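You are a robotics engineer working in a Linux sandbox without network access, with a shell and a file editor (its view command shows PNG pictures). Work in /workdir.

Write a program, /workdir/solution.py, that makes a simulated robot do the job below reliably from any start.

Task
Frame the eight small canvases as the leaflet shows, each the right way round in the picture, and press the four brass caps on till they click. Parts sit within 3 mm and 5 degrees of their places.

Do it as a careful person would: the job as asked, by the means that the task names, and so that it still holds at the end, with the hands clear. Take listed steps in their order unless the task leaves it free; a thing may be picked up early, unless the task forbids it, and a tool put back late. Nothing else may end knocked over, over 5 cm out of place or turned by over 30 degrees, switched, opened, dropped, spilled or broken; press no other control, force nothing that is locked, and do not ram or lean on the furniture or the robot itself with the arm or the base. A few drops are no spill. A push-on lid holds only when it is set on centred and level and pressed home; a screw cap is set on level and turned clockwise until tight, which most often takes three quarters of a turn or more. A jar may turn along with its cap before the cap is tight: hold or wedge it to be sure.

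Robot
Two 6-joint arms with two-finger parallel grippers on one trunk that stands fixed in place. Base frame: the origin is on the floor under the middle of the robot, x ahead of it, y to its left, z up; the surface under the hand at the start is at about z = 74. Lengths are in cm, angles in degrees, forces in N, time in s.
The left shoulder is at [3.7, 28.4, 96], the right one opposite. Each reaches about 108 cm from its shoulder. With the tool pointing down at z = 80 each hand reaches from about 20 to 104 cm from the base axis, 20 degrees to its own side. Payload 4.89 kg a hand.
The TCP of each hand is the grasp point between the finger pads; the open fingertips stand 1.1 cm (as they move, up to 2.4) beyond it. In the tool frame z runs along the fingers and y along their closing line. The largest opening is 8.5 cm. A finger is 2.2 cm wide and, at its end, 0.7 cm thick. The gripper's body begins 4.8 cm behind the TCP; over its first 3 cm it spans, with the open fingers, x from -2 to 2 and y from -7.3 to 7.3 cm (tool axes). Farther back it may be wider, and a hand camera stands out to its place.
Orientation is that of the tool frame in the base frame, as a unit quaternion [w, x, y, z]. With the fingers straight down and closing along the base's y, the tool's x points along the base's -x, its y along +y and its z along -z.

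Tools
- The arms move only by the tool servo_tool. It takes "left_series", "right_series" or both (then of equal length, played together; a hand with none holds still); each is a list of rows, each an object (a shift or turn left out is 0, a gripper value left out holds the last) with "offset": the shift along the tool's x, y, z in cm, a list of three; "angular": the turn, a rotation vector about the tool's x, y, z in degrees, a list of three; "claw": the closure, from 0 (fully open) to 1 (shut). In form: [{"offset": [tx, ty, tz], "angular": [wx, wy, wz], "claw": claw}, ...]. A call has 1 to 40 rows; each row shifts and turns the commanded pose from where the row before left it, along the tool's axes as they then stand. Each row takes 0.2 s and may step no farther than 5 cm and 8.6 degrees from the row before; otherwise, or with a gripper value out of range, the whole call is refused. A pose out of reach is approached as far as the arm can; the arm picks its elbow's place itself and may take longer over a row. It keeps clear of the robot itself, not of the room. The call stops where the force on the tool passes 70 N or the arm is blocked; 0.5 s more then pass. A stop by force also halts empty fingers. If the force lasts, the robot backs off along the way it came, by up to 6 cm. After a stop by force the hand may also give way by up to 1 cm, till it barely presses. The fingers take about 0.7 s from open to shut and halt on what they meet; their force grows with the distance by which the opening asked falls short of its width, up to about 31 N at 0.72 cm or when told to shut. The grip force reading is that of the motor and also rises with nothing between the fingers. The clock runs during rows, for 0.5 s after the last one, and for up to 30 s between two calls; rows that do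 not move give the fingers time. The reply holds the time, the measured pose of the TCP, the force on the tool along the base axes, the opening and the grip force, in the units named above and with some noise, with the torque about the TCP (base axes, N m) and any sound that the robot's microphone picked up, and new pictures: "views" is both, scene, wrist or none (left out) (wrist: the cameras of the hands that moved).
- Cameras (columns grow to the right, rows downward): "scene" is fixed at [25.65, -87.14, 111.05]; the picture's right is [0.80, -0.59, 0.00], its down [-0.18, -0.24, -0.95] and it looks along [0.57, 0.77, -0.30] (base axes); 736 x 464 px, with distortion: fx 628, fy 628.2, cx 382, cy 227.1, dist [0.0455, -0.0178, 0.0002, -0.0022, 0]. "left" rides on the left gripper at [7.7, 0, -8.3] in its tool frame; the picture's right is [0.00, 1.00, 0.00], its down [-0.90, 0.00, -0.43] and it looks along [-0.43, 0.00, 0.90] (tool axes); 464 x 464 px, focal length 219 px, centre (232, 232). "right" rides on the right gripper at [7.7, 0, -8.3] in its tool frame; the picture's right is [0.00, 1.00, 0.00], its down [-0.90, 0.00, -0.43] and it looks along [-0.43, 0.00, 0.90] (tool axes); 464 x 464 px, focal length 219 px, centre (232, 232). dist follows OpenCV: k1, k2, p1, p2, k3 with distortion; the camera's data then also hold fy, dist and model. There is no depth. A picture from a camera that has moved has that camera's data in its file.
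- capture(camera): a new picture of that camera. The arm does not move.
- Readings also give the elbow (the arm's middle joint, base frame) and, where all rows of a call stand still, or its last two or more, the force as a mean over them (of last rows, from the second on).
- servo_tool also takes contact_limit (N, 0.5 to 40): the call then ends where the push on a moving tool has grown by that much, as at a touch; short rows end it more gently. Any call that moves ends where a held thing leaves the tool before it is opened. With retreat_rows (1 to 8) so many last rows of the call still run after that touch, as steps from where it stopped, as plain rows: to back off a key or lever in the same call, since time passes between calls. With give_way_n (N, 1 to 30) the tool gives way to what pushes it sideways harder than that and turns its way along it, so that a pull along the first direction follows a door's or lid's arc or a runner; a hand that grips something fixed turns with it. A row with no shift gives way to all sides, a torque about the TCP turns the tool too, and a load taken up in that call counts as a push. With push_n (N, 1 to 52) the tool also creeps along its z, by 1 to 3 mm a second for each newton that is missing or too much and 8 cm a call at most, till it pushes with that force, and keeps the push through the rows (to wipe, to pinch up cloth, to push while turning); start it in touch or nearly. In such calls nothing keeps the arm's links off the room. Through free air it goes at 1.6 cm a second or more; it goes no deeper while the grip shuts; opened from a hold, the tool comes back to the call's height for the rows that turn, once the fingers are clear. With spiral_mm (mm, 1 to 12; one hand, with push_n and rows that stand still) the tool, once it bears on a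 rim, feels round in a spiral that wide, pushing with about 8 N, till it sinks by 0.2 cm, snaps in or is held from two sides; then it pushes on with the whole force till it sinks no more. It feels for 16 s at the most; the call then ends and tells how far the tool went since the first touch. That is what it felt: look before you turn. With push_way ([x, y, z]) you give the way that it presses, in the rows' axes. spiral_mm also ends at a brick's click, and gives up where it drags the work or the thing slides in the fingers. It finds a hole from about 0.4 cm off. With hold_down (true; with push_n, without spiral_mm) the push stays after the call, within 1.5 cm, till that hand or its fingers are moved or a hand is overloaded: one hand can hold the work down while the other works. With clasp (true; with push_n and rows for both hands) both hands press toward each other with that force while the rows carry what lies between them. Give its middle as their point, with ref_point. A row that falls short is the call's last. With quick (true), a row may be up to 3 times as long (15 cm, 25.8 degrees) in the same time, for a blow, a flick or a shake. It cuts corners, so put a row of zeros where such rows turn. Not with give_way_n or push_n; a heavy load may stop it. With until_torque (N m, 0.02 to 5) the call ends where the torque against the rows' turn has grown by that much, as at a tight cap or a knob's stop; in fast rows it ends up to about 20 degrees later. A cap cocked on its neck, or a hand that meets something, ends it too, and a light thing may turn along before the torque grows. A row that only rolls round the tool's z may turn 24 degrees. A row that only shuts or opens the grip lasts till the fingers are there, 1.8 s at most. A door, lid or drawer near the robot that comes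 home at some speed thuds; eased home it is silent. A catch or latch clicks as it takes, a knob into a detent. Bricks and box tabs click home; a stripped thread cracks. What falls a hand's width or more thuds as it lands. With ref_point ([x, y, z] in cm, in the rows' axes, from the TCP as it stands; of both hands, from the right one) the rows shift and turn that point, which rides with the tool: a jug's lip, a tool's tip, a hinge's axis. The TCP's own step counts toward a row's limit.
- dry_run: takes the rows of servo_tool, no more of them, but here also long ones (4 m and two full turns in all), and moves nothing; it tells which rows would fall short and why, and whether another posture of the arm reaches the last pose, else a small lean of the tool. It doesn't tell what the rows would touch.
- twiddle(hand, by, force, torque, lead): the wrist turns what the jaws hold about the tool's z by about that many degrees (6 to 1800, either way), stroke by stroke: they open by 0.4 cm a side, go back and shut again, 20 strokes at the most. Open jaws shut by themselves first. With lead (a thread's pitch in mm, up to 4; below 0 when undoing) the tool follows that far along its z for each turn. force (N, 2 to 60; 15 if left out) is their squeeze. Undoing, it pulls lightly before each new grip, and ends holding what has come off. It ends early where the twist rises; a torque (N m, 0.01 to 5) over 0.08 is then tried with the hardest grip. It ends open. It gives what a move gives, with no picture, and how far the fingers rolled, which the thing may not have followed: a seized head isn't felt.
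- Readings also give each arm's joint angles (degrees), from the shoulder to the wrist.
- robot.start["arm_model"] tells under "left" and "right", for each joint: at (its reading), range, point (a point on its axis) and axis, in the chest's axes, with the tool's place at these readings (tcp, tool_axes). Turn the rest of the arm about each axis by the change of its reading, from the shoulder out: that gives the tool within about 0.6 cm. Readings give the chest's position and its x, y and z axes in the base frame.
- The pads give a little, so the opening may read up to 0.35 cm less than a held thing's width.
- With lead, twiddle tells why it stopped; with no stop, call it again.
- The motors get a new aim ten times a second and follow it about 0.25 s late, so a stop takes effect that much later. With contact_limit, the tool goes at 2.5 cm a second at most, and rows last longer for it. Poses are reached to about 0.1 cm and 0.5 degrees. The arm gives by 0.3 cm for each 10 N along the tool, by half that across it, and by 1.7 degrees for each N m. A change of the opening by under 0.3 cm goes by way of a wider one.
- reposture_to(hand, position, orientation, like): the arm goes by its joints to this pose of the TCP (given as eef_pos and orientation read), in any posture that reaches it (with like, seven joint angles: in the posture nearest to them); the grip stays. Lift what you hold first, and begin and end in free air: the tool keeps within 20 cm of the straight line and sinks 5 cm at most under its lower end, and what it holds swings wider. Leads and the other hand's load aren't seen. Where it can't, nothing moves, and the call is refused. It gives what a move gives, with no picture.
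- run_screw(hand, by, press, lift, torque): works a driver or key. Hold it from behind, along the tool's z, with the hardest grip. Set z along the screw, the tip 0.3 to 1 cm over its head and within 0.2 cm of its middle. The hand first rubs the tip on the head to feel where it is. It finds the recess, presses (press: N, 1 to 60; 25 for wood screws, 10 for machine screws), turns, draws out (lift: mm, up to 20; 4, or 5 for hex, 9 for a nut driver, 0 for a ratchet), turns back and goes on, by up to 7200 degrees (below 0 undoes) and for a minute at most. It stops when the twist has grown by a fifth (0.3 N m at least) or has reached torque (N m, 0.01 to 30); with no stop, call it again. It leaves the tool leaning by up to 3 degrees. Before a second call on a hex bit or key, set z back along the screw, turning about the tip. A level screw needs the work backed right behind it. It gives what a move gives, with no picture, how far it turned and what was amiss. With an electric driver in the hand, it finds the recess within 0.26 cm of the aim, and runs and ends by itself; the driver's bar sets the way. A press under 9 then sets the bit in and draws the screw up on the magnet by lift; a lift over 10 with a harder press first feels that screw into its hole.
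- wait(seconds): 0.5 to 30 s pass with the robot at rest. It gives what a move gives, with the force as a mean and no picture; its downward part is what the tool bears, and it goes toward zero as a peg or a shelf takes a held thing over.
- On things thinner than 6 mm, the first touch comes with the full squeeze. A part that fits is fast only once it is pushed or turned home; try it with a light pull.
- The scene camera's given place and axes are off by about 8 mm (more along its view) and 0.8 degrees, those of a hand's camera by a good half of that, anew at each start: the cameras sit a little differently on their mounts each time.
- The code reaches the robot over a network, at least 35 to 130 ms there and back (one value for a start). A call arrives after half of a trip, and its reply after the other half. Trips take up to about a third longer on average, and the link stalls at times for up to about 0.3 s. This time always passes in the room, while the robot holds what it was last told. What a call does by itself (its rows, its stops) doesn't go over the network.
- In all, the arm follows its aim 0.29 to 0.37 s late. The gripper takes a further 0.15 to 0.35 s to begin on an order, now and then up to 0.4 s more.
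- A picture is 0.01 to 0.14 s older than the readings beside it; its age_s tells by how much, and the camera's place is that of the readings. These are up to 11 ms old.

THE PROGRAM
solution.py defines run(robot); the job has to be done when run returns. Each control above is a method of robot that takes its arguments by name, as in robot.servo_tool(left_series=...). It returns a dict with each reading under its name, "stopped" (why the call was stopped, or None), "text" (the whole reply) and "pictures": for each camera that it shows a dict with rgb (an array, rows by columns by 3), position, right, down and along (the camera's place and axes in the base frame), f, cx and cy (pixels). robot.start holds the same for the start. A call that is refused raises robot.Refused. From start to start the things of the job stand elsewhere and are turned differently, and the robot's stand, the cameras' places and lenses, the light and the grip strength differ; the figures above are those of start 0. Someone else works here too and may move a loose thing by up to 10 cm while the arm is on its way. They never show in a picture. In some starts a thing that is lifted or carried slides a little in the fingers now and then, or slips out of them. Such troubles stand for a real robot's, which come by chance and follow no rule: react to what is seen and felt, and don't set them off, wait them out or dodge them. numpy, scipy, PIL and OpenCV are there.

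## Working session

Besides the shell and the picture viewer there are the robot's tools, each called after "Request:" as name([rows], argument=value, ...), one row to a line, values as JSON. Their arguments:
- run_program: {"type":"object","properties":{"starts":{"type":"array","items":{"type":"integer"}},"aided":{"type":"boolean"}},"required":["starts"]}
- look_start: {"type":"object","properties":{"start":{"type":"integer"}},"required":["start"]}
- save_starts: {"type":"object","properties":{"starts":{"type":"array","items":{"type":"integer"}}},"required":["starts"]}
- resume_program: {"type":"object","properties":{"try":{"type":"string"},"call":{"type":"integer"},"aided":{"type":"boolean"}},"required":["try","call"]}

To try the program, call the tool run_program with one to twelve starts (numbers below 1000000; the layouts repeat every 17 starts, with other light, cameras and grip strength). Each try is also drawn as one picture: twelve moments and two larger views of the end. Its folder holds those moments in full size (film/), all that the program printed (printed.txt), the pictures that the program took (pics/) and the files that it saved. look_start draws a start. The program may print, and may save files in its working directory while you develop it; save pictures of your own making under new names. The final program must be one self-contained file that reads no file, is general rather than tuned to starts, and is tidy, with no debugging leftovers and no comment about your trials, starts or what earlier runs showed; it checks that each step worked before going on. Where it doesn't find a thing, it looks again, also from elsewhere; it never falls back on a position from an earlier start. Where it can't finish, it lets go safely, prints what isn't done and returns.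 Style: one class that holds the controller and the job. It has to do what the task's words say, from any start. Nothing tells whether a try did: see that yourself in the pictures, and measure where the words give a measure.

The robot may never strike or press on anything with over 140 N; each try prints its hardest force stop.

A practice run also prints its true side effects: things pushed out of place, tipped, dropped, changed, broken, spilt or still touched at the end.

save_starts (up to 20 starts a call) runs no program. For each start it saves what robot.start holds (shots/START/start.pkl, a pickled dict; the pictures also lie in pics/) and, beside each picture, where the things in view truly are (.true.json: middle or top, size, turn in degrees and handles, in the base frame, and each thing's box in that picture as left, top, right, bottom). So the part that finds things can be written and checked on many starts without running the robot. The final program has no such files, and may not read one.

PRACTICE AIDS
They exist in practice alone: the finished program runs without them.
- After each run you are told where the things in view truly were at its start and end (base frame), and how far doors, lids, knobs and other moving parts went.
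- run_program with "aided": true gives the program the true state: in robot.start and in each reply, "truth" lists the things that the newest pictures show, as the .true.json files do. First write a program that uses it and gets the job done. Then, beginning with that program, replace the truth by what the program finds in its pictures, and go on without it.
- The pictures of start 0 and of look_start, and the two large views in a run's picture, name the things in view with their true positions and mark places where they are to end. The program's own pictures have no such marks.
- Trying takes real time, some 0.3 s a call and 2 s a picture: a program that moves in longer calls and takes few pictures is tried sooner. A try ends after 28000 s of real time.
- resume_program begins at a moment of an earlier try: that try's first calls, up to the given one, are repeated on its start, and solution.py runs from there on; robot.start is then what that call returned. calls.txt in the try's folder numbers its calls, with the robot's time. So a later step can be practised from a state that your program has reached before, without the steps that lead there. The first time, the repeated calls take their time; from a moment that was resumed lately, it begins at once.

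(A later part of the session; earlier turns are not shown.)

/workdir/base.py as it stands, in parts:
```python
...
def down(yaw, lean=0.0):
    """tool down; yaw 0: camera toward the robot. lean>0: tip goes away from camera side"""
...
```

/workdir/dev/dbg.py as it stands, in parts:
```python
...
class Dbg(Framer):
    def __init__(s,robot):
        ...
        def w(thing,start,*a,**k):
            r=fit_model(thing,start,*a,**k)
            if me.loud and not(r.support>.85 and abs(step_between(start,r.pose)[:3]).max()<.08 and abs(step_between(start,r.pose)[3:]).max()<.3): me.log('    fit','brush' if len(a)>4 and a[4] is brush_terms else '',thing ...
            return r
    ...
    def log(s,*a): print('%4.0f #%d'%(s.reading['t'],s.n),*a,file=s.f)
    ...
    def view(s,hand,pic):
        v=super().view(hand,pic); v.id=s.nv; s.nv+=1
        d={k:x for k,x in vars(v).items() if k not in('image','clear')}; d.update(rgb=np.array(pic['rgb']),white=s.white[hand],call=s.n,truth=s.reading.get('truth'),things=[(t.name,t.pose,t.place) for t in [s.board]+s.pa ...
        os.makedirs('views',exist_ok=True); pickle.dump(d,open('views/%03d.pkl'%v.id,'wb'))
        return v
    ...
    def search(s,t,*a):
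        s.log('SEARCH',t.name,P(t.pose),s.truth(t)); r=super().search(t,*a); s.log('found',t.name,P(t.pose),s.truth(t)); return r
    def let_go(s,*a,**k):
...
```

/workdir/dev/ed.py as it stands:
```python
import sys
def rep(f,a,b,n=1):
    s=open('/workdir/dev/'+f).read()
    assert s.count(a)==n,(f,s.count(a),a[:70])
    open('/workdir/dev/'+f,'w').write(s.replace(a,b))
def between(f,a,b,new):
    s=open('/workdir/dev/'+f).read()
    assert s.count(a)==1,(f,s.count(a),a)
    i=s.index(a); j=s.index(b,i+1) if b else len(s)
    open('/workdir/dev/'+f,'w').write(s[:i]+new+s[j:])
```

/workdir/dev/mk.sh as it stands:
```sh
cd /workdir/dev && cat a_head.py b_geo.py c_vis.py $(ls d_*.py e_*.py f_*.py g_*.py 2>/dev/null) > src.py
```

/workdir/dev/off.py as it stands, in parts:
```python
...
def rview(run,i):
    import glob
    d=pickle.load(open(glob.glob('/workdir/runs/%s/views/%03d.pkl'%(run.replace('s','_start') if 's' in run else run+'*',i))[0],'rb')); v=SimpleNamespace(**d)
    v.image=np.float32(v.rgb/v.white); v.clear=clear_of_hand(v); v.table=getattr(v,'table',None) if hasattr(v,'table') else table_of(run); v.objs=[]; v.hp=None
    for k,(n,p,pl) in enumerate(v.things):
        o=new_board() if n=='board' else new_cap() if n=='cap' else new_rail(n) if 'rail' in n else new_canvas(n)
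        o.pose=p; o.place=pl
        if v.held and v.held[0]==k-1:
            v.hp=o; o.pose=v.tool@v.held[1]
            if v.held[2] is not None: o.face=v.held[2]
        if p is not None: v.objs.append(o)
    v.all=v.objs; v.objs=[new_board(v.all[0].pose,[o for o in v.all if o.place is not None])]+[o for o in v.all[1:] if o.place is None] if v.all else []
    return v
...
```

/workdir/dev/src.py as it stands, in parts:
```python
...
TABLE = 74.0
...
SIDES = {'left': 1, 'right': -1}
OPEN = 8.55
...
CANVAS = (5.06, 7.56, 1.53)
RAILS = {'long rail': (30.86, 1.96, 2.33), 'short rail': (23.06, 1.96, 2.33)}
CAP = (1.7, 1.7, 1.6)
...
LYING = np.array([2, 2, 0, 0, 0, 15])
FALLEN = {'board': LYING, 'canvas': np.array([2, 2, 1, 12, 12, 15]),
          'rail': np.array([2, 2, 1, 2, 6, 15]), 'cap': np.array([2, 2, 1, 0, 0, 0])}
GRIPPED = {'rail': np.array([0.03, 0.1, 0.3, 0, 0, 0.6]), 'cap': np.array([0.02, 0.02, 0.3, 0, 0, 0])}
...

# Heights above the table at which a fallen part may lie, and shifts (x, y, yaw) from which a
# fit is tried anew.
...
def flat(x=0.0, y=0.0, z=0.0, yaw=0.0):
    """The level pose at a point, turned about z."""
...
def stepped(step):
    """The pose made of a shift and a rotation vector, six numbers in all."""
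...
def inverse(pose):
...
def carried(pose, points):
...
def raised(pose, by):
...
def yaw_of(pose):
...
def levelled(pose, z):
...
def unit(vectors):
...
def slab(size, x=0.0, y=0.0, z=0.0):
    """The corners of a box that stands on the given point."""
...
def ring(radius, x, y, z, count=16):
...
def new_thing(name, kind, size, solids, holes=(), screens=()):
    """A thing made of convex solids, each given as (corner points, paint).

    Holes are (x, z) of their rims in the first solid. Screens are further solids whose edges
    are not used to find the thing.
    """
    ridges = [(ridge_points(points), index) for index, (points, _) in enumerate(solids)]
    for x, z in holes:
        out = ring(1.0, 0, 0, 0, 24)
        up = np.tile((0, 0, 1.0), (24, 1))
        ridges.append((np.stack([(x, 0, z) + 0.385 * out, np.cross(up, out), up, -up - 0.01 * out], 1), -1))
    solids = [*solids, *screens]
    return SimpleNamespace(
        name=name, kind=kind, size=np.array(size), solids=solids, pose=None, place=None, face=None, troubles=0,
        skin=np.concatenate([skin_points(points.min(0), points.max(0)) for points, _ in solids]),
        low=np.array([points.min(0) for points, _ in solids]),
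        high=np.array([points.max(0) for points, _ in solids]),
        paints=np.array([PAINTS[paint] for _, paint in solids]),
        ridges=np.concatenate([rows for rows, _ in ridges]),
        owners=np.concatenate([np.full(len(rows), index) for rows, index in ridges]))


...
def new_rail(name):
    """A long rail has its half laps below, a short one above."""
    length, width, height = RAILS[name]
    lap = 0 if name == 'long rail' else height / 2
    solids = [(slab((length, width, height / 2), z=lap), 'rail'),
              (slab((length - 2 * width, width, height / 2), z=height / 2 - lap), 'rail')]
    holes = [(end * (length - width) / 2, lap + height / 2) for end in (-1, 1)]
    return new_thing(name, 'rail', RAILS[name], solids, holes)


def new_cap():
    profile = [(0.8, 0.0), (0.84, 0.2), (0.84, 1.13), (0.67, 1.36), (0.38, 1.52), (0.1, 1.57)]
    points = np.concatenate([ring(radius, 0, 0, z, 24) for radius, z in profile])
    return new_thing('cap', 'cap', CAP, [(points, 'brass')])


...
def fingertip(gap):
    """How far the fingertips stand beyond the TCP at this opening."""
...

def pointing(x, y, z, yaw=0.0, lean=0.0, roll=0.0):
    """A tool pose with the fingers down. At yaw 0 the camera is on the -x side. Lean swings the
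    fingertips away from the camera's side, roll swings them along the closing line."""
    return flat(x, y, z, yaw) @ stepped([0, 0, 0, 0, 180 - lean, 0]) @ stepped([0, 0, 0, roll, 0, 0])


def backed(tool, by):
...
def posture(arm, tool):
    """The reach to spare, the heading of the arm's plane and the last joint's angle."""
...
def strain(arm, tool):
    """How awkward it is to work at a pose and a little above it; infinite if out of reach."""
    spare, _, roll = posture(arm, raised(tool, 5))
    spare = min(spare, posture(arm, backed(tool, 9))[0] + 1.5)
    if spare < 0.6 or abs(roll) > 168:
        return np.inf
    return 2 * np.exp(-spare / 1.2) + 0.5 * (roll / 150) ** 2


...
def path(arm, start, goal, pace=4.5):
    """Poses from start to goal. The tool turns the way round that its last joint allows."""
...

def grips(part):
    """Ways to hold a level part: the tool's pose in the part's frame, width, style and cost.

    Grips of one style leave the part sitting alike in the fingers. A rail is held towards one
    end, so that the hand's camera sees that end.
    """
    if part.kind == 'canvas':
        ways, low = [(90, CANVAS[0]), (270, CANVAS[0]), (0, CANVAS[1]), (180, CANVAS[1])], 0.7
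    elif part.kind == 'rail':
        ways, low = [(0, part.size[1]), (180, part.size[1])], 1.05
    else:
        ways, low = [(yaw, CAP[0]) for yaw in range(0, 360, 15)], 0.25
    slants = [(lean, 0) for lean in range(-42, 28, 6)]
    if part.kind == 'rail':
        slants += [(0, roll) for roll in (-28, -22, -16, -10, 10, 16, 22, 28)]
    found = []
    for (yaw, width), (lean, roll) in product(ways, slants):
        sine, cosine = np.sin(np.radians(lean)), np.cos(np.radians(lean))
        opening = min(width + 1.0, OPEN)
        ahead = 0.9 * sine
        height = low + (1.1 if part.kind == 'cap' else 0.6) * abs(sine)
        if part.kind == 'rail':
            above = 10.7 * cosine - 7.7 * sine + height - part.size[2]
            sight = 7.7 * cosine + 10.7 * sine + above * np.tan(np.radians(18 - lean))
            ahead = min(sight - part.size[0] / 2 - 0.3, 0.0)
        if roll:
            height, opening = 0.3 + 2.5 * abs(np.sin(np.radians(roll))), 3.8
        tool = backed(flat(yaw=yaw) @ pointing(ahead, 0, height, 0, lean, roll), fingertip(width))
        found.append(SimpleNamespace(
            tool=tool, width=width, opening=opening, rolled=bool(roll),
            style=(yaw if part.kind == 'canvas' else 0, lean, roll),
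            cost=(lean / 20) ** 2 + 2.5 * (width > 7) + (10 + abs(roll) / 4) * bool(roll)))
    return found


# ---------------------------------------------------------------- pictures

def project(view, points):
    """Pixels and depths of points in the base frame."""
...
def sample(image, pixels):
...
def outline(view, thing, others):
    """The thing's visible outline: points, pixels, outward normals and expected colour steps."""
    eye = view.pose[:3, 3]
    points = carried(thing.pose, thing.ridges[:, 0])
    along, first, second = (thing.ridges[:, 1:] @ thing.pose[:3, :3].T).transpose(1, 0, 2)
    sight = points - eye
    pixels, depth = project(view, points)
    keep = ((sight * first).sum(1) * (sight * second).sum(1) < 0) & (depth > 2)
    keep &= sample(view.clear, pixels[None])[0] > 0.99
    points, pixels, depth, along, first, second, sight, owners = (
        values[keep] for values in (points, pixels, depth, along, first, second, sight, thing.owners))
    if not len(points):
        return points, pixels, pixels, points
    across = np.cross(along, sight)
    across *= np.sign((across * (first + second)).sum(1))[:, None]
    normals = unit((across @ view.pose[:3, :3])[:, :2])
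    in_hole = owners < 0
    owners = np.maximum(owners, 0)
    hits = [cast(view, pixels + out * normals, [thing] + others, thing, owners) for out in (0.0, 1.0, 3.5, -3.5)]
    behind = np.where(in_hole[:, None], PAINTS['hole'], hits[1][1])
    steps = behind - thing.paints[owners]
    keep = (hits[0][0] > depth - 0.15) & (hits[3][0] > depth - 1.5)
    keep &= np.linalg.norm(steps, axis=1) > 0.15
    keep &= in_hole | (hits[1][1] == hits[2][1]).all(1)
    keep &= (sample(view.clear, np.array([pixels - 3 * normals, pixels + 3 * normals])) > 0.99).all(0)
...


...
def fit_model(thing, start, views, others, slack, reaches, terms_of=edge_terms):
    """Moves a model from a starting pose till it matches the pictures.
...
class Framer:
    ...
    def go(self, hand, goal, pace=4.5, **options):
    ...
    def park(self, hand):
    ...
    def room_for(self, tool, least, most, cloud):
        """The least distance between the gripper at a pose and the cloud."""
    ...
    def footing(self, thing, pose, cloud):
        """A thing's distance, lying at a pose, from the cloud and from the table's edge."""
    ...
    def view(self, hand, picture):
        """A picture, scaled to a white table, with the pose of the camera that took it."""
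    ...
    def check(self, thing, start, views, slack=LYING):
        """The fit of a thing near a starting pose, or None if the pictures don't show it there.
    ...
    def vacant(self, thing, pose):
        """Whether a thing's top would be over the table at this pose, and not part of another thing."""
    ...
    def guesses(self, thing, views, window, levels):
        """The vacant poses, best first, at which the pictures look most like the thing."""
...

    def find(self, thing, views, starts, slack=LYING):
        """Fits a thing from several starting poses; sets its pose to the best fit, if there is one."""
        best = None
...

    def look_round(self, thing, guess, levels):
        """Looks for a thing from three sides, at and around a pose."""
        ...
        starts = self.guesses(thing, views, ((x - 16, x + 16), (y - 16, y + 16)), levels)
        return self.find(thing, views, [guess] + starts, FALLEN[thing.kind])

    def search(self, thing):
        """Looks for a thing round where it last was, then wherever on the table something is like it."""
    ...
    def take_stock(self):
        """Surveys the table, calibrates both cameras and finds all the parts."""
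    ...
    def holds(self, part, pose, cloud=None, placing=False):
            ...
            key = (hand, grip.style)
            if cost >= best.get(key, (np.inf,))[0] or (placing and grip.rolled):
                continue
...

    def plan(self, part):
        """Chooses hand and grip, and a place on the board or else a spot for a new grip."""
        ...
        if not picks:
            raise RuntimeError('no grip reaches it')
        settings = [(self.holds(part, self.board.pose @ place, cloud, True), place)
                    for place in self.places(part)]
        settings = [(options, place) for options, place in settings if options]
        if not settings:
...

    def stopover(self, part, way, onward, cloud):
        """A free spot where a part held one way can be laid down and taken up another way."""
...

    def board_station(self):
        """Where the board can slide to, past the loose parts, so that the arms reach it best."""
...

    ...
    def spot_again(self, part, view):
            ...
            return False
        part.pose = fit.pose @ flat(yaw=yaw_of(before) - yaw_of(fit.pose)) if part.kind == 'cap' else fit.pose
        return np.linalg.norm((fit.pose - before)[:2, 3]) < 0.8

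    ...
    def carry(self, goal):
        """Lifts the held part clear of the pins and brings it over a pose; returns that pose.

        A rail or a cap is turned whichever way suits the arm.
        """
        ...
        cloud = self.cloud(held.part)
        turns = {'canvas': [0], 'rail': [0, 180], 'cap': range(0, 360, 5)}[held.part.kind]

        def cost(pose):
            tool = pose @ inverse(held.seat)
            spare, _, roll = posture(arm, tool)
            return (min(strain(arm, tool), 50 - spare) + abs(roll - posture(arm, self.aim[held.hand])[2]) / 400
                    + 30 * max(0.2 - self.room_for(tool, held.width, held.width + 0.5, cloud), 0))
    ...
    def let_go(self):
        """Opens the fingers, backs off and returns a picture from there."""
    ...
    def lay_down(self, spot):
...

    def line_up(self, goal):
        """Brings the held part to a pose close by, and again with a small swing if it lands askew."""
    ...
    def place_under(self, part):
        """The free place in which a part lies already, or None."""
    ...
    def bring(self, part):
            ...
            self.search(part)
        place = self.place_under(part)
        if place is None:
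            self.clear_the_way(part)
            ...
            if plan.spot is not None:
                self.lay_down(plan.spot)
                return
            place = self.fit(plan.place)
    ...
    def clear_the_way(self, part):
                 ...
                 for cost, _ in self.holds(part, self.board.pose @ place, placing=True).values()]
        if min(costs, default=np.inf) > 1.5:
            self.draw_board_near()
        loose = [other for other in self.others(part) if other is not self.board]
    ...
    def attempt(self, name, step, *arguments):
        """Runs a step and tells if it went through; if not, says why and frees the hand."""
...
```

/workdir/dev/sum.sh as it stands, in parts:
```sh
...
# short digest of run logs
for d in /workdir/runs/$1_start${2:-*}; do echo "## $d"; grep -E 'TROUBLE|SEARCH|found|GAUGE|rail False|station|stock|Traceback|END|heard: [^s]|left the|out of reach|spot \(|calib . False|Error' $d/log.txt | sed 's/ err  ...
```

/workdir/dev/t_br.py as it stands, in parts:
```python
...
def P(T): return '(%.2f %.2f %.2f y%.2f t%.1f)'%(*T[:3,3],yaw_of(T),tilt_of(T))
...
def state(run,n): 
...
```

```bash
cd /workdir/dev; mkdir -p bak/v018 && cp a_head.py b_geo.py c_vis.py d_ctl.py e_job.py src.py bak/v018/ && cat > p1.py <<'EOF'
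from ed import *
rep('a_head.py',"""'cap': np.array([2, 2, 1, 0, 0, 0])}""","""'cap': np.array([2, 2, 1, 0, 0, 15])}""")
between('a_head.py',"# Heights above the table at which a fallen",None,'''# Heights above the table at which a fallen part may lie, and the ways (roll, x, y, yaw) in which
# a fit is started from a rough pose.
LEVELS = (0.0, 1.0, 2.0, 3.0)
TRIALS = {
    'board': list(product([0], (0, 1.2, -1.2), (0, 1.2, -1.2), (0, 2.5, -2.5))),
    'canvas': [(0, 0, 0, 0)],
    'rail': [(roll, x, 0, yaw) for roll, yaw in ((0, 0), (180, 0), (90, 0), (90, 180)) for x in (0, 1.5, -1.5)],
    'cap': [(0, 0, 0, 0), (180, 0, 0, 0)] + [(90, 0, 0, yaw) for yaw in range(0, 360, 45)],
}

# How far a part that lies on the wrong side is turned, so that it settles on the next one.
TIPPING = {'rail': 58, 'cap': 66}
''')
rep('b_geo.py',"""    Holes are (x, z) of their rims in the first solid. Screens are further solids whose edges
    are not used to find the thing.""","""    Holes are (x, z, facing) of their rims in the first solid. Screens are further solids whose
    edges are not used to find the thing.""")
rep('b_geo.py',"""    for x, z in holes:
        out = ring(1.0, 0, 0, 0, 24)
        up = np.tile((0, 0, 1.0), (24, 1))""","""    for x, z, facing in holes:
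        out = ring(1.0, 0, 0, 0, 24)
        up = np.tile((0, 0, facing), (24, 1))""")
rep('b_geo.py',"""        name=name, kind=kind, size=np.array(size), solids=solids, pose=None, place=None, face=None, troubles=0,
""","""        name=name, kind=kind, size=np.array(size), solids=solids,
        pose=None, roll=0, place=None, face=None, troubles=0,
""")
rep('b_geo.py',"""    holes = [(end * (length - width) / 2, lap + height / 2) for end in (-1, 1)]
""","""    holes = [(end * (length - width) / 2, lap + (1 + facing) * height / 4, facing)
             for end, facing in product((-1, 1), repeat=2)]
""")
rep('b_geo.py',"""    return new_thing('cap', 'cap', CAP, [(points, 'brass')])
""","""    return new_thing('cap', 'cap', CAP, [(points, 'brass')], [(0, 0, -1)])


def turn_over(thing, roll):
    \"\"\"Lays a model on its foot (0), side (90) or head (180), by a turn about x. Its frame stays level.\"\"\"
    turn = stepped([0, 0, 0, roll - thing.roll, 0, 0])
    size = abs(carried(turn, thing.size))
    move = flat(z=size[2] / 2) @ turn @ flat(z=-thing.size[2] / 2)
    thing.low, thing.high = np.sort(carried(move, [thing.low, thing.high]), 0)
    thing.skin = carried(move, thing.skin)
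    thing.ridges = carried(turn, thing.ridges) + np.outer((1, 0, 0, 0), move[:3, 3])
    thing.size, thing.roll = size, roll


def tipping(part):
    \"\"\"The pose, on its edge, from which a part settles a quarter turn nearer to upright.\"\"\"
    turn = stepped([0, 0, 0, -TIPPING[part.kind], 0, 0])
    return raised(turn, -carried(turn, slab(part.size))[:, 2].min())
""")
between('b_geo.py',"def grips(part):",None,'''def grips(part):
    """Ways to hold a level part: the tool's pose in the part's frame, width, style and cost.

    Grips of one style leave the part sitting alike in the fingers. A rail is held towards one
    end, so that the hand's camera sees that end. For tipping, a rail is held by the top of its
    middle, and a cap with the tool leaning against the turn.
    """
    if part.kind == 'canvas':
        ways, low = [(90, CANVAS[0]), (270, CANVAS[0]), (0, CANVAS[1]), (180, CANVAS[1])], 0.7
    elif part.kind == 'rail':
        ways, low = [(0, part.size[1]), (180, part.size[1])], part.size[2] - 1.28
    else:
        ways, low = [(yaw, CAP[0]) for yaw in range(90, 450, 180 if part.roll == 90 else 15)], 0.25
    slants = [(lean, 0) for lean in range(-42, 28, 6)]
    if part.kind == 'rail':
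        slants += [(0, bank) for bank in (-28, -22, -16, -10, 10, 16, 22, 28)]
    found = []
    for (yaw, width), (lean, bank) in product(ways, slants):
        sine, cosine = np.sin(np.radians(lean)), np.cos(np.radians(lean))
        opening = min(width + 1.0, OPEN)
        ahead = 0.9 * sine
        height = low + (1.1 if part.kind == 'cap' else 0.6) * abs(sine)
        tips = part.roll and (lean == bank == 0 if part.kind == 'rail' else (yaw, lean) in ((90, 24), (270, -42)))
        if part.kind == 'rail' and tips:
            height = part.size[2] - 0.6
        elif part.kind == 'rail' and not part.roll:
            above = 10.7 * cosine - 7.7 * sine + height - part.size[2]
            sight = 7.7 * cosine + 10.7 * sine + above * np.tan(np.radians(18 - lean))
            ahead = min(sight - part.size[0] / 2 - 0.3, 0.0)
        if bank:
            height, opening = 0.3 + 2.5 * abs(np.sin(np.radians(bank))), width + 1.85
        tool = backed(flat(yaw=yaw) @ pointing(ahead, 0, height, 0, lean, bank), fingertip(width))
        found.append(SimpleNamespace(
            tool=tool, width=width, opening=opening, banked=bool(bank), tips=bool(tips),
            style=(yaw if part.kind == 'canvas' or part.roll else 0, lean, bank),
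            cost=(lean / 20) ** 2 + 2.5 * (width > 7) + (10 + abs(bank) / 4) * bool(bank)))
    return found
''')
rep('b_geo.py','''def pointing(x, y, z, yaw=0.0, lean=0.0, roll=0.0):
    """A tool pose with the fingers down. At yaw 0 the camera is on the -x side. Lean swings the
    fingertips away from the camera's side, roll swings them along the closing line."""
    return flat(x, y, z, yaw) @ stepped([0, 0, 0, 0, 180 - lean, 0]) @ stepped([0, 0, 0, roll, 0, 0])''','''def pointing(x, y, z, yaw=0.0, lean=0.0, bank=0.0):
    """A tool pose with the fingers down. At yaw 0 the camera is on the -x side. Lean swings the
    fingertips away from the camera's side, bank swings them along the closing line."""
    return flat(x, y, z, yaw) @ stepped([0, 0, 0, 0, 180 - lean, 0]) @ stepped([0, 0, 0, bank, 0, 0])''')
rep('b_geo.py','''    spare, _, roll = posture(arm, raised(tool, 5))''','''    spare, _, spin = posture(arm, raised(tool, 5))''')
rep('b_geo.py','''abs(roll) > 168''','''abs(spin) > 168''')
rep('b_geo.py','''0.5 * (roll / 150)''','''0.5 * (spin / 150)''')
rep('c_vis.py',"""    keep &= sample(view.clear, pixels[None])[0] > 0.99
""","""    keep &= (thing.owners >= 0) | ((sight * first).sum(1) < 0)
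    keep &= sample(view.clear, pixels[None])[0] > 0.99
""")
between('d_ctl.py',"    def find(self, thing","    def look_round",'''    def find(self, thing, views, starts, fallen=False):
        """Fits a thing from several starting poses; sets its pose to the best fit, if there is one.

        A thing that may have fallen is also tried tilted, off the table top and on its other sides.
        """
        best, best_roll = None, thing.roll
        for start in starts:
            for roll, x, y, yaw in (trial for trial in TRIALS[thing.kind] if fallen or not trial[0]):
                turn_over(thing, roll)
                fit = self.check(thing, start @ flat(x, y, 0, yaw), views, FALLEN[thing.kind] if fallen else LYING)
                if fit and self.vacant(thing, fit.pose) and (not best or fit.support > best.support):
                    best, best_roll = fit, roll
            if best and best.support > 0.8:
                break
        turn_over(thing, best_roll)
        if best:
            lying = abs(carried(best.pose, slab(thing.size * (1, 1, 0)))[:, 2] - TABLE).max() < 0.5
            thing.pose = levelled(best.pose, TABLE) if lying else best.pose
        return bool(best)

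''')
rep('d_ctl.py',"return self.find(thing, views, [guess] + starts, FALLEN[thing.kind])","return self.find(thing, views, [guess] + starts, fallen=True)")
rep('e_job.py',"(placing and grip.rolled)","(placing and grip.banked)")
rep('e_job.py',"""            raise RuntimeError('no grip reaches it')
""","""            raise RuntimeError('no grip reaches it')
        if part.roll:
            return self.plan_righting(part, picks, cloud)
""")
between('e_job.py',"    def stopover(self, part","    def board_station",'''    def plan_righting(self, part, picks, cloud):
        """Chooses hand and grip, and a spot for tipping the part or else for a new grip.

        The hand is to tilt across the arm's plane, which keeps the wrist off the table.
        """
        way = min(picks, key=lambda way: (not picks[way][1].tips, picks[way][0]))
        arm, grip = self.arms[way[0]], picks[way][1]

        def effort(spot):
            tool = spot @ tipping(part) @ grip.tool
            return (strain(arm, spot @ grip.tool) + strain(arm, tool)
                    + 10 * abs(tool[:2, 2] @ unit(spot[:2, 3] - arm.base[:2]))
                    + 3 * max(4 - self.room_for(tool, grip.width, grip.opening, cloud), 0))

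        onward = {(hand, other.style): (0.0, other) for hand, other in product(SIDES, grips(part)) if other.tips}
        spot = self.free_spot(part, cloud, effort) if grip.tips else self.stopover(part, way, onward, cloud)
        if spot is None:
            raise RuntimeError('there is no room to set it upright')
        return SimpleNamespace(hand=way[0], grip=grip, place=None, spot=spot)

    def stopover(self, part, way, onward, cloud):
        """A free spot where a part held one way can be laid down and taken up another way."""
        hand, style = way
        seats = grips(part)
        arriving = [grip for grip in seats if grip.style == style]
        leaving = sorted(((cost + grip.cost / 2, side, grip) for (side, kept), (cost, _) in onward.items()
                          for grip in seats if grip.style == kept), key=lambda entry: entry[0])[:12]

        def effort(spot):
            return (min(strain(self.arms[hand], spot @ grip.tool) for grip in arriving)
                    + min(rest + strain(self.arms[side], spot @ grip.tool) for rest, side, grip in leaving))

        return self.free_spot(part, cloud, effort)

    def free_spot(self, part, cloud, effort):
        """The best pose for a part on the open table: near by, roomy and of little effort."""
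        ground = np.unique(np.round(cloud * (1, 1, 0)), axis=0)
        yaws = [0] if part.kind == 'cap' and not part.roll else range(0, 360, 30)
        best, lowest = None, np.inf
        for x, y, yaw in product(range(66, 92, 3), range(-54, 58, 3), yaws):
            spot = flat(x, y, TABLE, yaw)
            cost = np.linalg.norm((spot - part.pose)[:2, 3]) / 40
            if cost >= lowest:
                continue
            room, margin = self.footing(part, spot, ground[(abs(ground[:, :2] - (x, y)) < 20).all(1)])
            cost += max(4.5 - room, 0) + max(5 - margin, 0) / 2
            if min(room, margin) >= 2 and cost < lowest:
                cost += effort(spot)
                if cost < lowest:
                    best, lowest = spot, cost
        return best

''')
rep('e_job.py',"""        part.pose = fit.pose @ flat(yaw=yaw_of(before) - yaw_of(fit.pose)) if part.kind == 'cap' else fit.pose
""","""        round_ = part.kind == 'cap' and part.roll != 90
        part.pose = fit.pose @ flat(yaw=round_ * (yaw_of(before) - yaw_of(fit.pose)))
""")
rep('e_job.py',"""        A rail or a cap is turned whichever way suits the arm.""","""        An upright rail or cap is turned whichever way suits the arm.""")
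rep('e_job.py',"""        turns = {'canvas': [0], 'rail': [0, 180], 'cap': range(0, 360, 5)}[held.part.kind]
""","""        turns = [0] if held.part.roll else {'canvas': [0], 'rail': [0, 180], 'cap': range(0, 360, 5)}[held.part.kind]
""")
rep('e_job.py',"""            spare, _, roll = posture(arm, tool)
            return (min(strain(arm, tool), 50 - spare) + abs(roll - posture""","""            spare, _, spin = posture(arm, tool)
            return (min(strain(arm, tool), 50 - spare) + abs(spin - posture""")
rep('e_job.py',"""    def line_up(self, goal):""",'''    def tip_over(self, spot):
        """Sets the held part down on its edge, lets it settle on its next side and looks for it."""
        hand, part = self.held.hand, self.held.part
        tool = self.carry(spot) @ tipping(part) @ inverse(self.held.seat)
        self.move(hand, raised(tool, 3))
        self.move(hand, raised(tool, 1))
        self.go(hand, raised(tool, -0.6), 0.15, contact_limit=2.5)
        self.move(hand, raised(self.aim[hand], 0.3))
        self.let_go()
        part.pose = spot
        self.search(part)

    def line_up(self, goal):''')
rep('e_job.py',"""        place = self.place_under(part)
        if place is None:""","""        place = None if part.roll else self.place_under(part)
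        if place is None:""")
rep('e_job.py',"""                self.lay_down(plan.spot)
                return""","""                (self.tip_over if plan.grip.tips else self.lay_down)(plan.spot)
                return""")
rep('e_job.py',"""        if min(costs, default=np.inf) > 1.5:
""","""        if min(costs, default=np.inf) > 1.5 and not part.roll:
""")
EOF
python p1.py && sh mk.sh && cat > t_tip.py <<'EOF'
from t_br import *
import src
c=new_cap(); turn_over(c,90); print(c.size,c.low,c.high, c.ridges[-1])
r=new_rail('long rail'); turn_over(r,90); print(r.size,r.low,r.high)
for p in (c,r):
  for g in grips(p):
    if g.tips:
        T=tipping(p)@g.tool; print(p.name,g.style,'z',g.tool[:3,2],'->',T[:3,2],'x',T[:3,0],'pos',T[:3,3]); print('   up axis after',(tipping(p)[:3,:3]@stepped([0,0,0,90,0,0])[:3,2]))
ns=sorted(int(p.split('_')[-1][:-4]) for p in glob.glob('/workdir/runs/018_start9/state_*.pkl')); print(ns)
V=[rview('018s9',i) for i in (70,71,72)]; print([v.call for v in V])
f=state('018s9',[n for n in ns if n<V[0].call][-1])
for k,t in enumerate(f.parts):
    t.roll=0
f.board.roll=0
p=[p for p in f.parts if p.name=='long rail' and p.place is None][0]
n=new_rail('long rail'); p.ridges,p.owners=n.ridges,n.owners
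print(P(p.pose)); x,y=p.pose[:2,3]
def w(thing,start,*a,**k):
    r=fit_model(thing,start,*a,**k); print(thing.roll,P(start),P(r.pose),round(r.support,2),r.seen,r.spread[:2]); return r
src.fit_model=w
t=time.time(); G=f.guesses(p,V,((x-16,x+16),(y-16,y+16)),LEVELS); print([P(g) for g in G])
print(f.find(p,V,[p.pose]+G,True),p.roll,P(p.pose),time.time()-t)
print([t for t in V[1].truth if 'long' in t['name']])
t=time.time(); pl=f.plan(p); print(pl.hand,pl.grip.style,pl.grip.tips,P(pl.spot),time.time()-t)
p.pose=pl.spot
t=time.time(); pl=f.plan(p); print(pl.hand,pl.grip.style,pl.grip.tips,P(pl.spot),time.time()-t)
EOF
python t_tip.py 2>&1 | cut -c1-260 | head -70
```

```text
[1.7 1.6 1.7] [[-0.84 -0.77  0.01]] [[0.84 0.8  1.69]] [[ 0.372  0.8    0.75 ]
 [-0.259 -0.    -0.966]
 [ 0.     1.    -0.   ]
 [-0.01  -1.     0.003]]
[30.86  2.33  1.96] [[-15.43    0.      0.   ]
 [-13.47   -1.165   0.   ]] [[15.43   1.165  1.96 ]
 [13.47  -0.     1.96 ]]
cap (90, 24, 0) z [ 0.     0.407 -0.914] -> [ 0.    -0.669 -0.743] x [-0.    -0.743  0.669] pos [-0.     2.42   2.495]
   up axis after [ 0.    -0.407  0.914]
cap (270, -42, 0) z [ 0.     0.669 -0.743] -> [ 0.    -0.407 -0.914] x [ 0.     0.914 -0.407] pos [-0.     2.139  2.813]
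   up axis after [ 0.    -0.407  0.914]
long rail (0, 0, 0) z [ 0.  0. -1.] -> [ 0.    -0.848 -0.53 ] x [-1. -0. -0.] pos [-0.     3.203  2.989]
   up axis after [ 0.    -0.53   0.848]
long rail (180, 0, 0) z [-0.  0. -1.] -> [-0.    -0.848 -0.53 ] x [ 1. -0.  0.] pos [0.    3.203 2.989]
   up axis after [ 0.    -0.53   0.848]
[0, 27, 34, 42, 66, 81, 96, 111, 131, 146, 161, 176, 197, 208, 264, 315, 366, 417]
[209, 210, 211]
(90.04 11.56 74.00 y-88.60 t0.0)
['(93.54 12.06 74.00 y92.00 t0.0)', '(93.04 12.06 75.00 y92.00 t0.0)', '(92.54 13.06 76.00 y92.00 t0.0)', '(93.04 9.56 75.00 y92.00 t0.0)', '(92.54 10.56 76.00 y90.00 t0.0)', '(92.04 10.06 77.00 y90.00 t0.0)', '(92.04 13.56 77.00 y92.00 t0.0)']
0 (90.04 11.56 74.00 y-88.60 t0.0) (90.23 12.32 73.75 y-91.01 t4.4) 0.05 542 [0.103 0.066]
0 (90.08 10.06 74.00 y-88.60 t0.0) (90.05 9.97 74.14 y-87.08 t1.2) 0.02 495 [0.109 0.1  ]
0 (90.00 13.06 74.00 y-88.60 t0.0) (90.36 12.77 74.69 y-86.06 t1.4) 0.04 532 [0.139 0.082]
180 (90.04 11.56 74.00 y-88.60 t0.0) (90.34 11.39 73.81 y-86.72 t2.3) 0.03 563 [0.14  0.104]
180 (90.08 10.06 74.00 y-88.60 t0.0) (90.43 9.81 74.28 y-86.39 t4.7) 0.04 566 [0.055 0.095]
180 (90.00 13.06 74.00 y-88.60 t0.0) (90.50 12.99 73.70 y-87.14 t1.0) 0.03 582 [0.131 0.091]
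90 (90.04 11.56 74.00 y-88.60 t0.0) (90.09 11.95 74.37 y-88.58 t0.6) 0.03 635 [0.167 0.069]
90 (90.08 10.06 74.00 y-88.60 t0.0) (90.06 10.58 73.35 y-89.92 t4.1) 0.03 640 [0.297 0.082]
90 (90.00 13.06 74.00 y-88.60 t0.0) (90.24 13.44 74.40 y-88.56 t1.5) 0.01 634 [0.222 0.083]
90 (90.04 11.56 74.00 y91.40 t0.0) (90.01 12.21 73.67 y90.85 t3.8) 0.06 642 [0.133 0.053]
90 (90.08 10.06 74.00 y91.40 t0.0) (89.67 10.29 72.71 y88.96 t1.3) 0.08 524 [0.17  0.045]
90 (90.00 13.06 74.00 y91.40 t0.0) (89.54 12.84 72.92 y88.36 t1.0) 0.07 516 [0.165 0.041]
0 (93.54 12.06 74.00 y92.00 t0.0) (93.11 11.73 75.12 y91.29 t3.0) 0.64 560 [0.046 0.022]
0 (93.49 13.56 74.00 y92.00 t0.0) (93.51 13.70 73.95 y91.57 t0.4) 0.44 586 [0.062 0.025]
0 (93.59 10.56 74.00 y92.00 t0.0) (93.59 10.44 73.94 y91.61 t0.5) 0.43 580 [0.064 0.033]
180 (93.54 12.06 74.00 y92.00 t0.0) (93.55 11.71 73.99 y91.50 t0.2) 0.98 642 [0.028 0.015]
180 (93.49 13.56 74.00 y92.00 t0.0) (93.35 12.91 74.43 y91.17 t1.9) 0.4 641 [0.077 0.024]
180 (93.59 10.56 74.00 y92.00 t0.0) (93.55 11.71 73.99 y91.50 t0.2) 0.98 642 [0.028 0.015]
90 (93.54 12.06 74.00 y92.00 t0.0) (94.07 11.98 73.08 y92.01 t2.8) 0.4 641 [0.066 0.028]
90 (93.49 13.56 74.00 y92.00 t0.0) (93.71 13.78 73.98 y91.80 t7.1) 0.4 640 [0.05 0.02]
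90 (93.59 10.56 74.00 y92.00 t0.0) (94.01 9.98 73.47 y93.29 t5.4) 0.4 640 [0.06  0.027]
90 (93.54 12.06 74.00 y-88.00 t0.0) (93.67 11.73 74.24 y-88.54 t8.7) 0.64 642 [0.052 0.017]
90 (93.49 13.56 74.00 y-88.00 t0.0) (93.71 12.27 74.10 y-88.75 t8.0) 0.38 643 [0.072 0.02 ]
90 (93.59 10.56 74.00 y-88.00 t0.0) (93.77 11.59 73.99 y-88.70 t7.4) 0.51 640 [0.055 0.018]
True 180 (93.55 11.71 74.00 y91.50 t0.0) 7.941962957382202
[{'name': 'long frame rail', 'centre': [65.4, 11.2, 76.3], 'size': [30.9, 2.0, 2.4], 'yaw': 91.0, 'tilt': 0, 'foot_top_z': [75.1, 77.5]}, {'name': 'long frame rail', 'centre': [93.5, 11.7, 75.2], 'size': [30.9, 2.0, 2.4], 'yaw': -89.0, 'tilt': 180, 'foot_top_z
left (180, 18, 0) False (84.00 33.00 74.00 y180.00 t0.0) 1.3982188701629639
left (180, 0, 0) True (84.00 51.00 74.00 y180.00 t0.0) 2.385399580001831
```

```bash
cd /workdir/dev; cat > exp.py <<'EOF'
from src import *
from dbg import P
def go(d):
    d.take_stock()
    rail=d.parts[8] if d.board.pose[1,3]<0 else d.parts[10]
    for p in (d.parts[12],rail):
        p.roll=360
        d.attempt(p.name,d.bring,p); d.log('STATE',p.name,p.roll)
        if p.roll==90:
            turn_over(p,270); p.pose=p.pose@flat(yaw=180)
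            d.attempt(p.name,d.bring,p); d.log('STATE',p.name,p.roll)
        for k in range(4):
            if not p.roll: break
            d.attempt(p.name,d.bring,p); d.log('STATE',p.name,p.roll)
    d.park(d.working)
EOF
cp exp.py exp_tip.py
python - <<'EOF'
import sys; sys.path.insert(0,'/workdir/dev')
from ed import *
rep('dbg.py',"'sup %.2f'%r.support","'r%d'%thing.roll,'sup %.2f'%r.support")
rep('dbg.py',"s.log('found',t.name,P(t.pose)","s.log('found',t.name,'roll',t.roll,P(t.pose)")
rep('dbg.py',"things=[(t.name,t.pose,t.place) for t in [s.board]+s.parts],","things=[(t.name,t.pose,t.place) for t in [s.board]+s.parts],rolls=[t.roll for t in [s.board]+s.parts],")
rep('off.py',"        o.pose=p; o.place=pl\n","        o.pose=p; o.place=pl\n        if getattr(v,'rolls',None) and v.rolls[k]: turn_over(o,v.rolls[k])\n")
EOF
cat /workdir/solution.py
```

```text
import sys; sys.path.insert(0,'/workdir/dev')
from dbg import run
```

Request:
run_program(starts=[3,8], aided=true)

```text
start 3: the program ran to its end; ended at 412 s after 162 calls; force stops 0; side effects: none; picture: runs/019_start3/film.png
truly, at the start (base frame, cm): backing board middle [83.0, 14.6, 76.2], turned -92.0 degrees; blue mini canvas middle [91.6, 60.9, 74.8], turned -75.0 degrees; yellow mini canvas middle [65.0, 41.3, 74.8], turned -155.0 degrees; orange mini canvas middle [91.6, 49.3, 74.8], turned -60.0 degrees; purple mini canvas middle [77.1, 37.4, 74.8], turned 88.0 degrees; teal mini canvas middle [95.3, 38.9, 74.8], turned 116.0 degrees; green mini canvas middle [71.5, 66.1, 74.8], turned -36.0 degrees; brown mini canvas middle [68.9, 54.1, 74.8], turned 85.0 degrees; red mini canvas middle [79.9, 44.5, 74.8], turned -85.0 degrees; long frame rail middle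 [86.6, -6.8, 75.2], turned 3.0 degrees; long frame rail middle [79.6, -14.3, 75.2], turned -1.0 degrees; short frame rail middle [76.5, -18.5, 75.2], turned 1.0 degrees; short frame rail middle [73.4, -25.9, 75.2], turned 3.0 degrees; corner cap middle [92.7, -19.2, 74.8], turned -88.0 degrees; corner cap middle [90.8, -24.0, 74.8], turned -109.0 degrees; corner cap middle [105.9, -19.3, 74.8], turned -104.0 degrees
truly, at the end (base frame, cm): backing board middle [83.0, 14.6, 76.2], turned -92.0 degrees; blue mini canvas middle [91.6, 60.9, 74.8], turned -75.0 degrees; yellow mini canvas middle [65.0, 41.3, 74.8], turned -155.0 degrees; orange mini canvas middle [91.6, 49.3, 74.8], turned -60.0 degrees; purple mini canvas middle [77.1, 37.4, 74.8], turned 88.0 degrees; teal mini canvas middle [95.3, 38.9, 74.8], turned 116.0 degrees; green mini canvas middle [71.5, 66.1, 74.8], turned -36.0 degrees; brown mini canvas middle [68.9, 54.1, 74.8], turned 85.0 degrees; red mini canvas middle [79.9, 44.5, 74.8], turned -85.0 degrees; long frame rail middle [86.6, -6.8, 75.2], turned 3.0 degrees; long frame rail middle [79.6, -14.3, 75.2], turned -1.0 degrees; short frame rail middle [78.1, -36.2, 75.0], turned 0.0 degrees; short frame rail middle [73.4, -25.9, 75.2], turned 3.0 degrees; corner cap middle [87.1, -44.5, 74.8], turned -106.0 degrees; corner cap middle [90.8, -24.0, 74.8], turned -109.0 degrees; corner cap middle [105.9, -19.3, 74.8], turned -104.0 degrees

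start 8: the program ran to its end; ended at 182 s after 66 calls; force stops 0; side effects: none; picture: runs/019_start8/film.png
truly, at the start (base frame, cm): backing board middle [83.3, -2.2, 76.2], turned -94.0 degrees; blue mini canvas middle [81.6, 41.7, 74.8], turned 75.0 degrees; yellow mini canvas middle [69.8, 22.5, 74.8], turned 86.0 degrees; orange mini canvas middle [94.2, 31.5, 74.8], turned -55.0 degrees; purple mini canvas middle [80.7, 18.5, 74.8], turned 90.0 degrees; teal mini canvas middle [97.3, 18.8, 74.8], turned -93.0 degrees; green mini canvas middle [71.3, 39.6, 74.8], turned -9.0 degrees; brown mini canvas middle [67.1, 29.6, 74.8], turned 91.0 degrees; red mini canvas middle [80.4, 30.5, 74.8], turned 150.0 degrees; long frame rail middle [82.0, -21.5, 75.2], turned 1.0 degrees; long frame rail middle [81.1, -27.0, 75.2], turned 0.0 degrees; short frame rail middle [78.1, -34.0, 75.2], turned 7.0 degrees; short frame rail middle [86.1, -50.2, 75.2], turned 8.0 degrees; corner cap middle [99.7, -25.7, 74.8], turned -89.0 degrees; corner cap middle [96.3, -36.7, 74.8], turned 0.0 degrees; corner cap middle [107.2, -36.1, 74.8], turned -180.0 degrees
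truly, at the end (base frame, cm): backing board middle [83.3, -2.2, 76.2], turned -94.0 degrees; blue mini canvas middle [81.6, 41.7, 74.8], turned 75.0 degrees; yellow mini canvas middle [69.8, 22.5, 74.8], turned 86.0 degrees; orange mini canvas middle [94.2, 31.5, 74.8], turned -55.0 degrees; purple mini canvas middle [80.7, 18.5, 74.8], turned 90.0 degrees; teal mini canvas middle [97.3, 18.8, 74.8], turned -93.0 degrees; green mini canvas middle [71.3, 39.6, 74.8], turned -9.0 degrees; brown mini canvas middle [67.1, 29.6, 74.8], turned 91.0 degrees; red mini canvas middle [80.4, 30.5, 74.8], turned 150.0 degrees; long frame rail middle [82.0, -21.5, 75.2], turned 1.0 degrees; long frame rail middle [89.9, -41.7, 75.2], turned 0.0 degrees; short frame rail middle [78.1, -35.3, 75.2], turned 21.0 degrees; short frame rail middle [86.1, -50.2, 75.2], turned 8.0 degrees; corner cap middle [99.7, -25.7, 74.8], turned -89.0 degrees; corner cap middle [96.3, -36.7, 74.8], turned 0.0 degrees; corner cap middle [107.2, -36.1, 74.8], turned -180.0 degrees
```

```bash
cd /workdir; for s in 3 8; do echo "## $s"; grep -v '    fit' runs/019_start$s/log.txt | sed 's/ t0.0//g; s/ 74.00//g' | cut -c1-220; done
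```

```text
## 3
  46 #19 calib right True [.16 -.06 -.08 .03 -.30 .45] (82.95 14.57 y88.39) TRUE [83.0, 14.6] z74.0 y-92.0 t0
  73 #27 calib left True [.37 .09 -.01 -.58 .21 -.18] (82.95 14.57 y88.45) TRUE [83.0, 14.6] z74.0 y-92.0 t0
  73 #27 stock; standing 256 missing []
  73 #27 ===== cap
  73 #27 plan cap (92.67 -19.23 y-1.16) right (90, 24, 0) place None spot (87.00 -42.00 y180.00) 2.8s
 120 #34   servo  err [0 0 0 0 0 0] F [.04 .26 -.03] T [-.03 -.01 0] gap 1.68
 133 #39   servo c2.5 left 0.79 err [.51 .03 -.60 -.03 .28 .08] F [0 -.20 .30] T [-.03 0 .01] gap 1.68 TOUCH
 134 #40 let go (56.48 5.59 1.30 y-88.55 t66.3)
 140 #43 released cap (87.01 -42.04 75.30 y179.91 t66.3) TRUE [87.1, -44.5] z74.0 y-106.0 t180 board (82.95 14.57 y-91.55)
 140 #43 SEARCH cap (87.00 -42.00 y180.00) TRUE [87.1, -44.5] z74.0 y-106.0 t180
 149 #47 found cap roll 0 (87.13 -44.53 y-2.93) TRUE [87.1, -44.5] z74.0 y-106.0 t180
 149 #47 STATE cap 0
 149 #47 ===== short rail
 149 #47 plan short rail (76.51 -18.54 y0.99) right (0, 0, 0) place None spot (66.00 21.00 y90.00) 1.9s
 163 #52   servo  err [0 0 0 0 0 0] F [-.51 .05 .28] T [.01 -.03 -.02] gap 1.99
 174 #57   servo c2.5 left 0.61 err [-.08 -.58 -.23 .20 -.11 -.06] F [-.20 -.30 1.50] T [.07 -.05 -.05] gap 1.99 TOUCH
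 176 #58 let go (-6.08 -17.02 1.01 y-178.15 t58.1)
 181 #61 released short rail (66.11 21.10 75.01 y90.31 t58.1) TRUE [65.2, 21.1] z74.0 y90.0 t90 board (82.95 14.57 y-91.55)
 181 #61 SEARCH short rail (66.00 21.00 y90.00) TRUE [65.2, 21.1] z74.0 y90.0 t90
 195 #67 found short rail roll 90 (65.27 21.07 y-90.30) TRUE [65.2, 21.1] z74.0 y90.0 t90
 195 #67 STATE short rail 90
 195 #67 ===== short rail
 195 #67 plan short rail (65.27 21.07 y89.70) right (0, 0, 0) place None spot (66.00 21.00 y90.00) 2.5s
 217 #73   servo  err [0 0 0 0 0 0] F [-.16 -.15 .53] T [-.02 0 .01] gap 2.41
 226 #78   servo c2.5 left 0.65 err [.01 -.58 -.29 .13 -.05 .12] F [.80 -.50 .40] T [.17 -.03 -.01] gap 2.41 TOUCH
 227 #79 let go (-5.93 -17.17 1.29 y-178.27 t58.0)
 232 #82 released short rail (66.01 20.93 75.29 y90.19 t58.0) TRUE [66.7, 20.9] z74.0 y90.0 t90 board (83.01 14.55 y-91.54)
 232 #82 SEARCH short rail (66.00 21.00 y90.00) TRUE [66.7, 20.9] z74.0 y90.0 t90
 239 #85   servo left 0.58 err [-.49 -.11 -.58 .34 .34 -.23] F [-.70 .20 -.20] T [.01 -.02 -.02] gap 8.51
 246 #88 found short rail roll 90 (66.76 20.90 y-90.07) TRUE [66.7, 20.9] z74.0 y90.0 t90
 246 #88 STATE short rail 90
 246 #88 ===== short rail
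 246 #88 plan short rail (66.76 20.90 y-90.07) right (180, 0, 0) place None spot (78.00 -36.00 y180.00) 2.3s
 267 #94   servo  err [0 0 0 0 0 0] F [-.20 .03 .24] T [.07 -.01 .02] gap 2.4
 278 #99   servo c2.5 left 0.63 err [.12 .51 -.37 0 .06 -.06] F [.10 -.40 .70] T [.01 -.05 -.02] gap 2.4 TOUCH
 279 #100 let go (50.67 -3.68 1.29 y-88.36 t58.0)
 284 #103 released short rail (77.94 -35.99 75.29 y-179.91 t58.0) TRUE [77.9, -36.2] z74.0 y0.0 t90 board (82.99 14.56 y-91.55)
 284 #103 SEARCH short rail (78.00 -36.00 y180.00) TRUE [77.9, -36.2] z74.0 y0.0 t90
 292 #107 found short rail roll 90 (77.96 -36.19 y-179.95) TRUE [77.9, -36.2] z74.0 y0.0 t90
 292 #107 STATE short rail 90
 292 #107 ===== short rail
 292 #107 plan short rail (77.96 -36.19 y-179.95) right (180, 0, 0) place None spot (78.00 -36.00 y180.00) 1.5s
 307 #112   servo  err [0 0 0 0 0 0] F [-.25 .29 .11] T [0 -.06 -.05] gap 2.4
 316 #117   servo c2.5 left 0.62 err [.07 .52 -.35 -.31 .27 -.12] F [.70 .90 0] T [.02 -.02 0] gap 2.4 TOUCH
 317 #118 let go (50.70 -3.73 1.32 y-88.18 t58.2)
 322 #121 released short rail (77.88 -36.02 75.32 y-179.73 t58.2) TRUE [77.9, -36.2] z74.0 y0.0 t90 board (82.99 14.56 y-91.55)
 322 #121 SEARCH short rail (78.00 -36.00 y180.00) TRUE [77.9, -36.2] z74.0 y0.0 t90
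 330 #125 found short rail roll 90 (77.90 -36.18 y-179.61) TRUE [77.9, -36.2] z74.0 y0.0 t90
 330 #125 STATE short rail 90
 330 #125 ===== short rail
 330 #125 plan short rail (77.90 -36.18 y-179.61) right (180, 0, 0) place None spot (78.00 -36.00 y180.00) 1.5s
 345 #130   servo  err [0 0 0 0 0 0] F [.08 .05 .31] T [0 -.09 .03] gap 2.4
 354 #135   servo c2.5 left 0.60 err [-.03 .51 -.30 -.15 -.06 .10] F [.90 -.20 0] T [.01 .03 .01] gap 2.4 TOUCH
 355 #136 let go (50.66 -3.57 1.29 y-88.58 t58.2)
 360 #139 released short rail (78.05 -35.99 75.29 y179.87 t58.2) TRUE [78.0, -36.8] z74.0 y0.0 t90 board (82.99 14.56 y-91.55)
 360 #139 SEARCH short rail (78.00 -36.00 y180.00) TRUE [78.0, -36.8] z74.0 y0.0 t90
 368 #143 found short rail roll 90 (78.05 -36.77 y179.91) TRUE [78.0, -36.8] z74.0 y0.0 t90
 368 #143 STATE short rail 90
 368 #143 ===== short rail
 368 #143 plan short rail (78.05 -36.77 y179.91) right (180, 0, 0) place None spot (78.00 -36.00 y180.00) 1.5s
 382 #148   servo  err [0 0 0 0 0 0] F [-.15 .02 .36] T [.02 0 -.01] gap 2.41
 391 #153   servo c2.5 left 0.63 err [-.02 .51 -.37 -.15 -.25 .19] F [-.50 -.30 .30] T [-.04 .01 -.03] gap 2.41 TOUCH
 392 #154 let go (50.66 -3.58 1.28 y-88.64 t58.2)
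 397 #157 released short rail (78.04 -35.99 75.28 y179.80 t58.2) TRUE [78.1, -36.2] z74.0 y0.0 t90 board (82.99 14.56 y-91.55)
 397 #157 SEARCH short rail (78.00 -36.00 y180.00) TRUE [78.1, -36.2] z74.0 y0.0 t90
 405 #161 found short rail roll 90 (78.08 -36.19 y179.76) TRUE [78.1, -36.2] z74.0 y0.0 t90
 405 #161 STATE short rail 90
 412 #162 END real 462s cpu 85s
## 8
  17 #8   servo left 0.34 err [0 -.51 -.34 .23 -.11 -.11] F [-.20 .40 .10] T [-.04 -.02 .01] gap 8.53
  44 #19 calib right True [-.09 .26 -.62 .12 .07 -.05] (83.36 -2.24 y85.47) TRUE [83.3, -2.2] z74.0 y-94.0 t0
  70 #27 calib left True [-.15 .11 .41 .19 -.16 .31] (83.34 -2.24 y85.59) TRUE [83.3, -2.2] z74.0 y-94.0 t0
  70 #27 stock; standing 401 missing []
  70 #27 ===== cap
  70 #27 plan cap (93.07 -33.06 y-1.06) right (90, 24, 0) place None spot (66.00 -3.00 y30.00) 5.4s
 111 #30   servo left -0.22 err [.51 -.04 .01 -.13 -.08 .04] F [.32 .54 .10] T [0 0 0] gap 2.71
 117 #34   servo  err [0 0 0 0 0 0] F [.17 -.10 .36] T [-.01 .02 -.02] gap 1.67
 123 #37   servo left 0.17 err [-.07 -.59 -.28 .18 -.33 -.04] F [-.50 -.60 .40] T [.03 .03 .03] gap 1.67
 127 #39   servo c2.5 left 0.54 err [.37 .06 -.39 .08 .16 -.13] F [0 .30 .20] T [0 -.01 -.01] gap 1.67 TOUCH
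 128 #40 let go (2.10 -17.17 1.00 y124.59 t66.1)
 132 #43 released cap (66.06 -3.02 75.00 y30.18 t66.1) TRUE [99.7, -25.7] z74.0 y-89.0 t0 board (83.34 -2.24 y-94.41)
 132 #43 SEARCH cap (66.00 -3.00 y30.00) TRUE [99.7, -25.7] z74.0 y-89.0 t0
 141 #47 found cap roll 0 (65.25 -2.38 y30.18) TRUE [99.7, -25.7] z74.0 y-89.0 t0
 141 #47 STATE cap 0
 141 #47 ===== long rail
 141 #47 plan long rail (81.13 -27.03 y-0.49) right (0, 0, 0) place None spot (90.00 -42.00 y0.00) 1.5s
 153 #52   servo  err [0 0 0 0 0 0] F [-.12 .02 .32] T [-.03 .09 -.01] gap 1.99
 162 #57   servo c2.5 left 1.17 err [.02 -.91 -.75 -.10 0 0] F [1.20 .50 1.30] T [.16 .02 -.06] gap 1.99 TOUCH
 163 #58 let go (38.95 9.54 1.75 y94.64 t57.9)
 167 #61 released long rail (89.83 -41.83 75.75 y0.13 t57.9) TRUE [89.9, -41.7] z74.0 y0.0 t0 board (83.38 -2.25 y-94.51)
 167 #61 SEARCH long rail (90.00 -42.00 y0.00) TRUE [89.9, -41.7] z74.0 y0.0 t0
 174 #65 found long rail roll 0 (89.88 -41.67 y0.20) TRUE [89.9, -41.7] z74.0 y0.0 t0
 174 #65 STATE long rail 0
 182 #66 END real 214s cpu 46s
```

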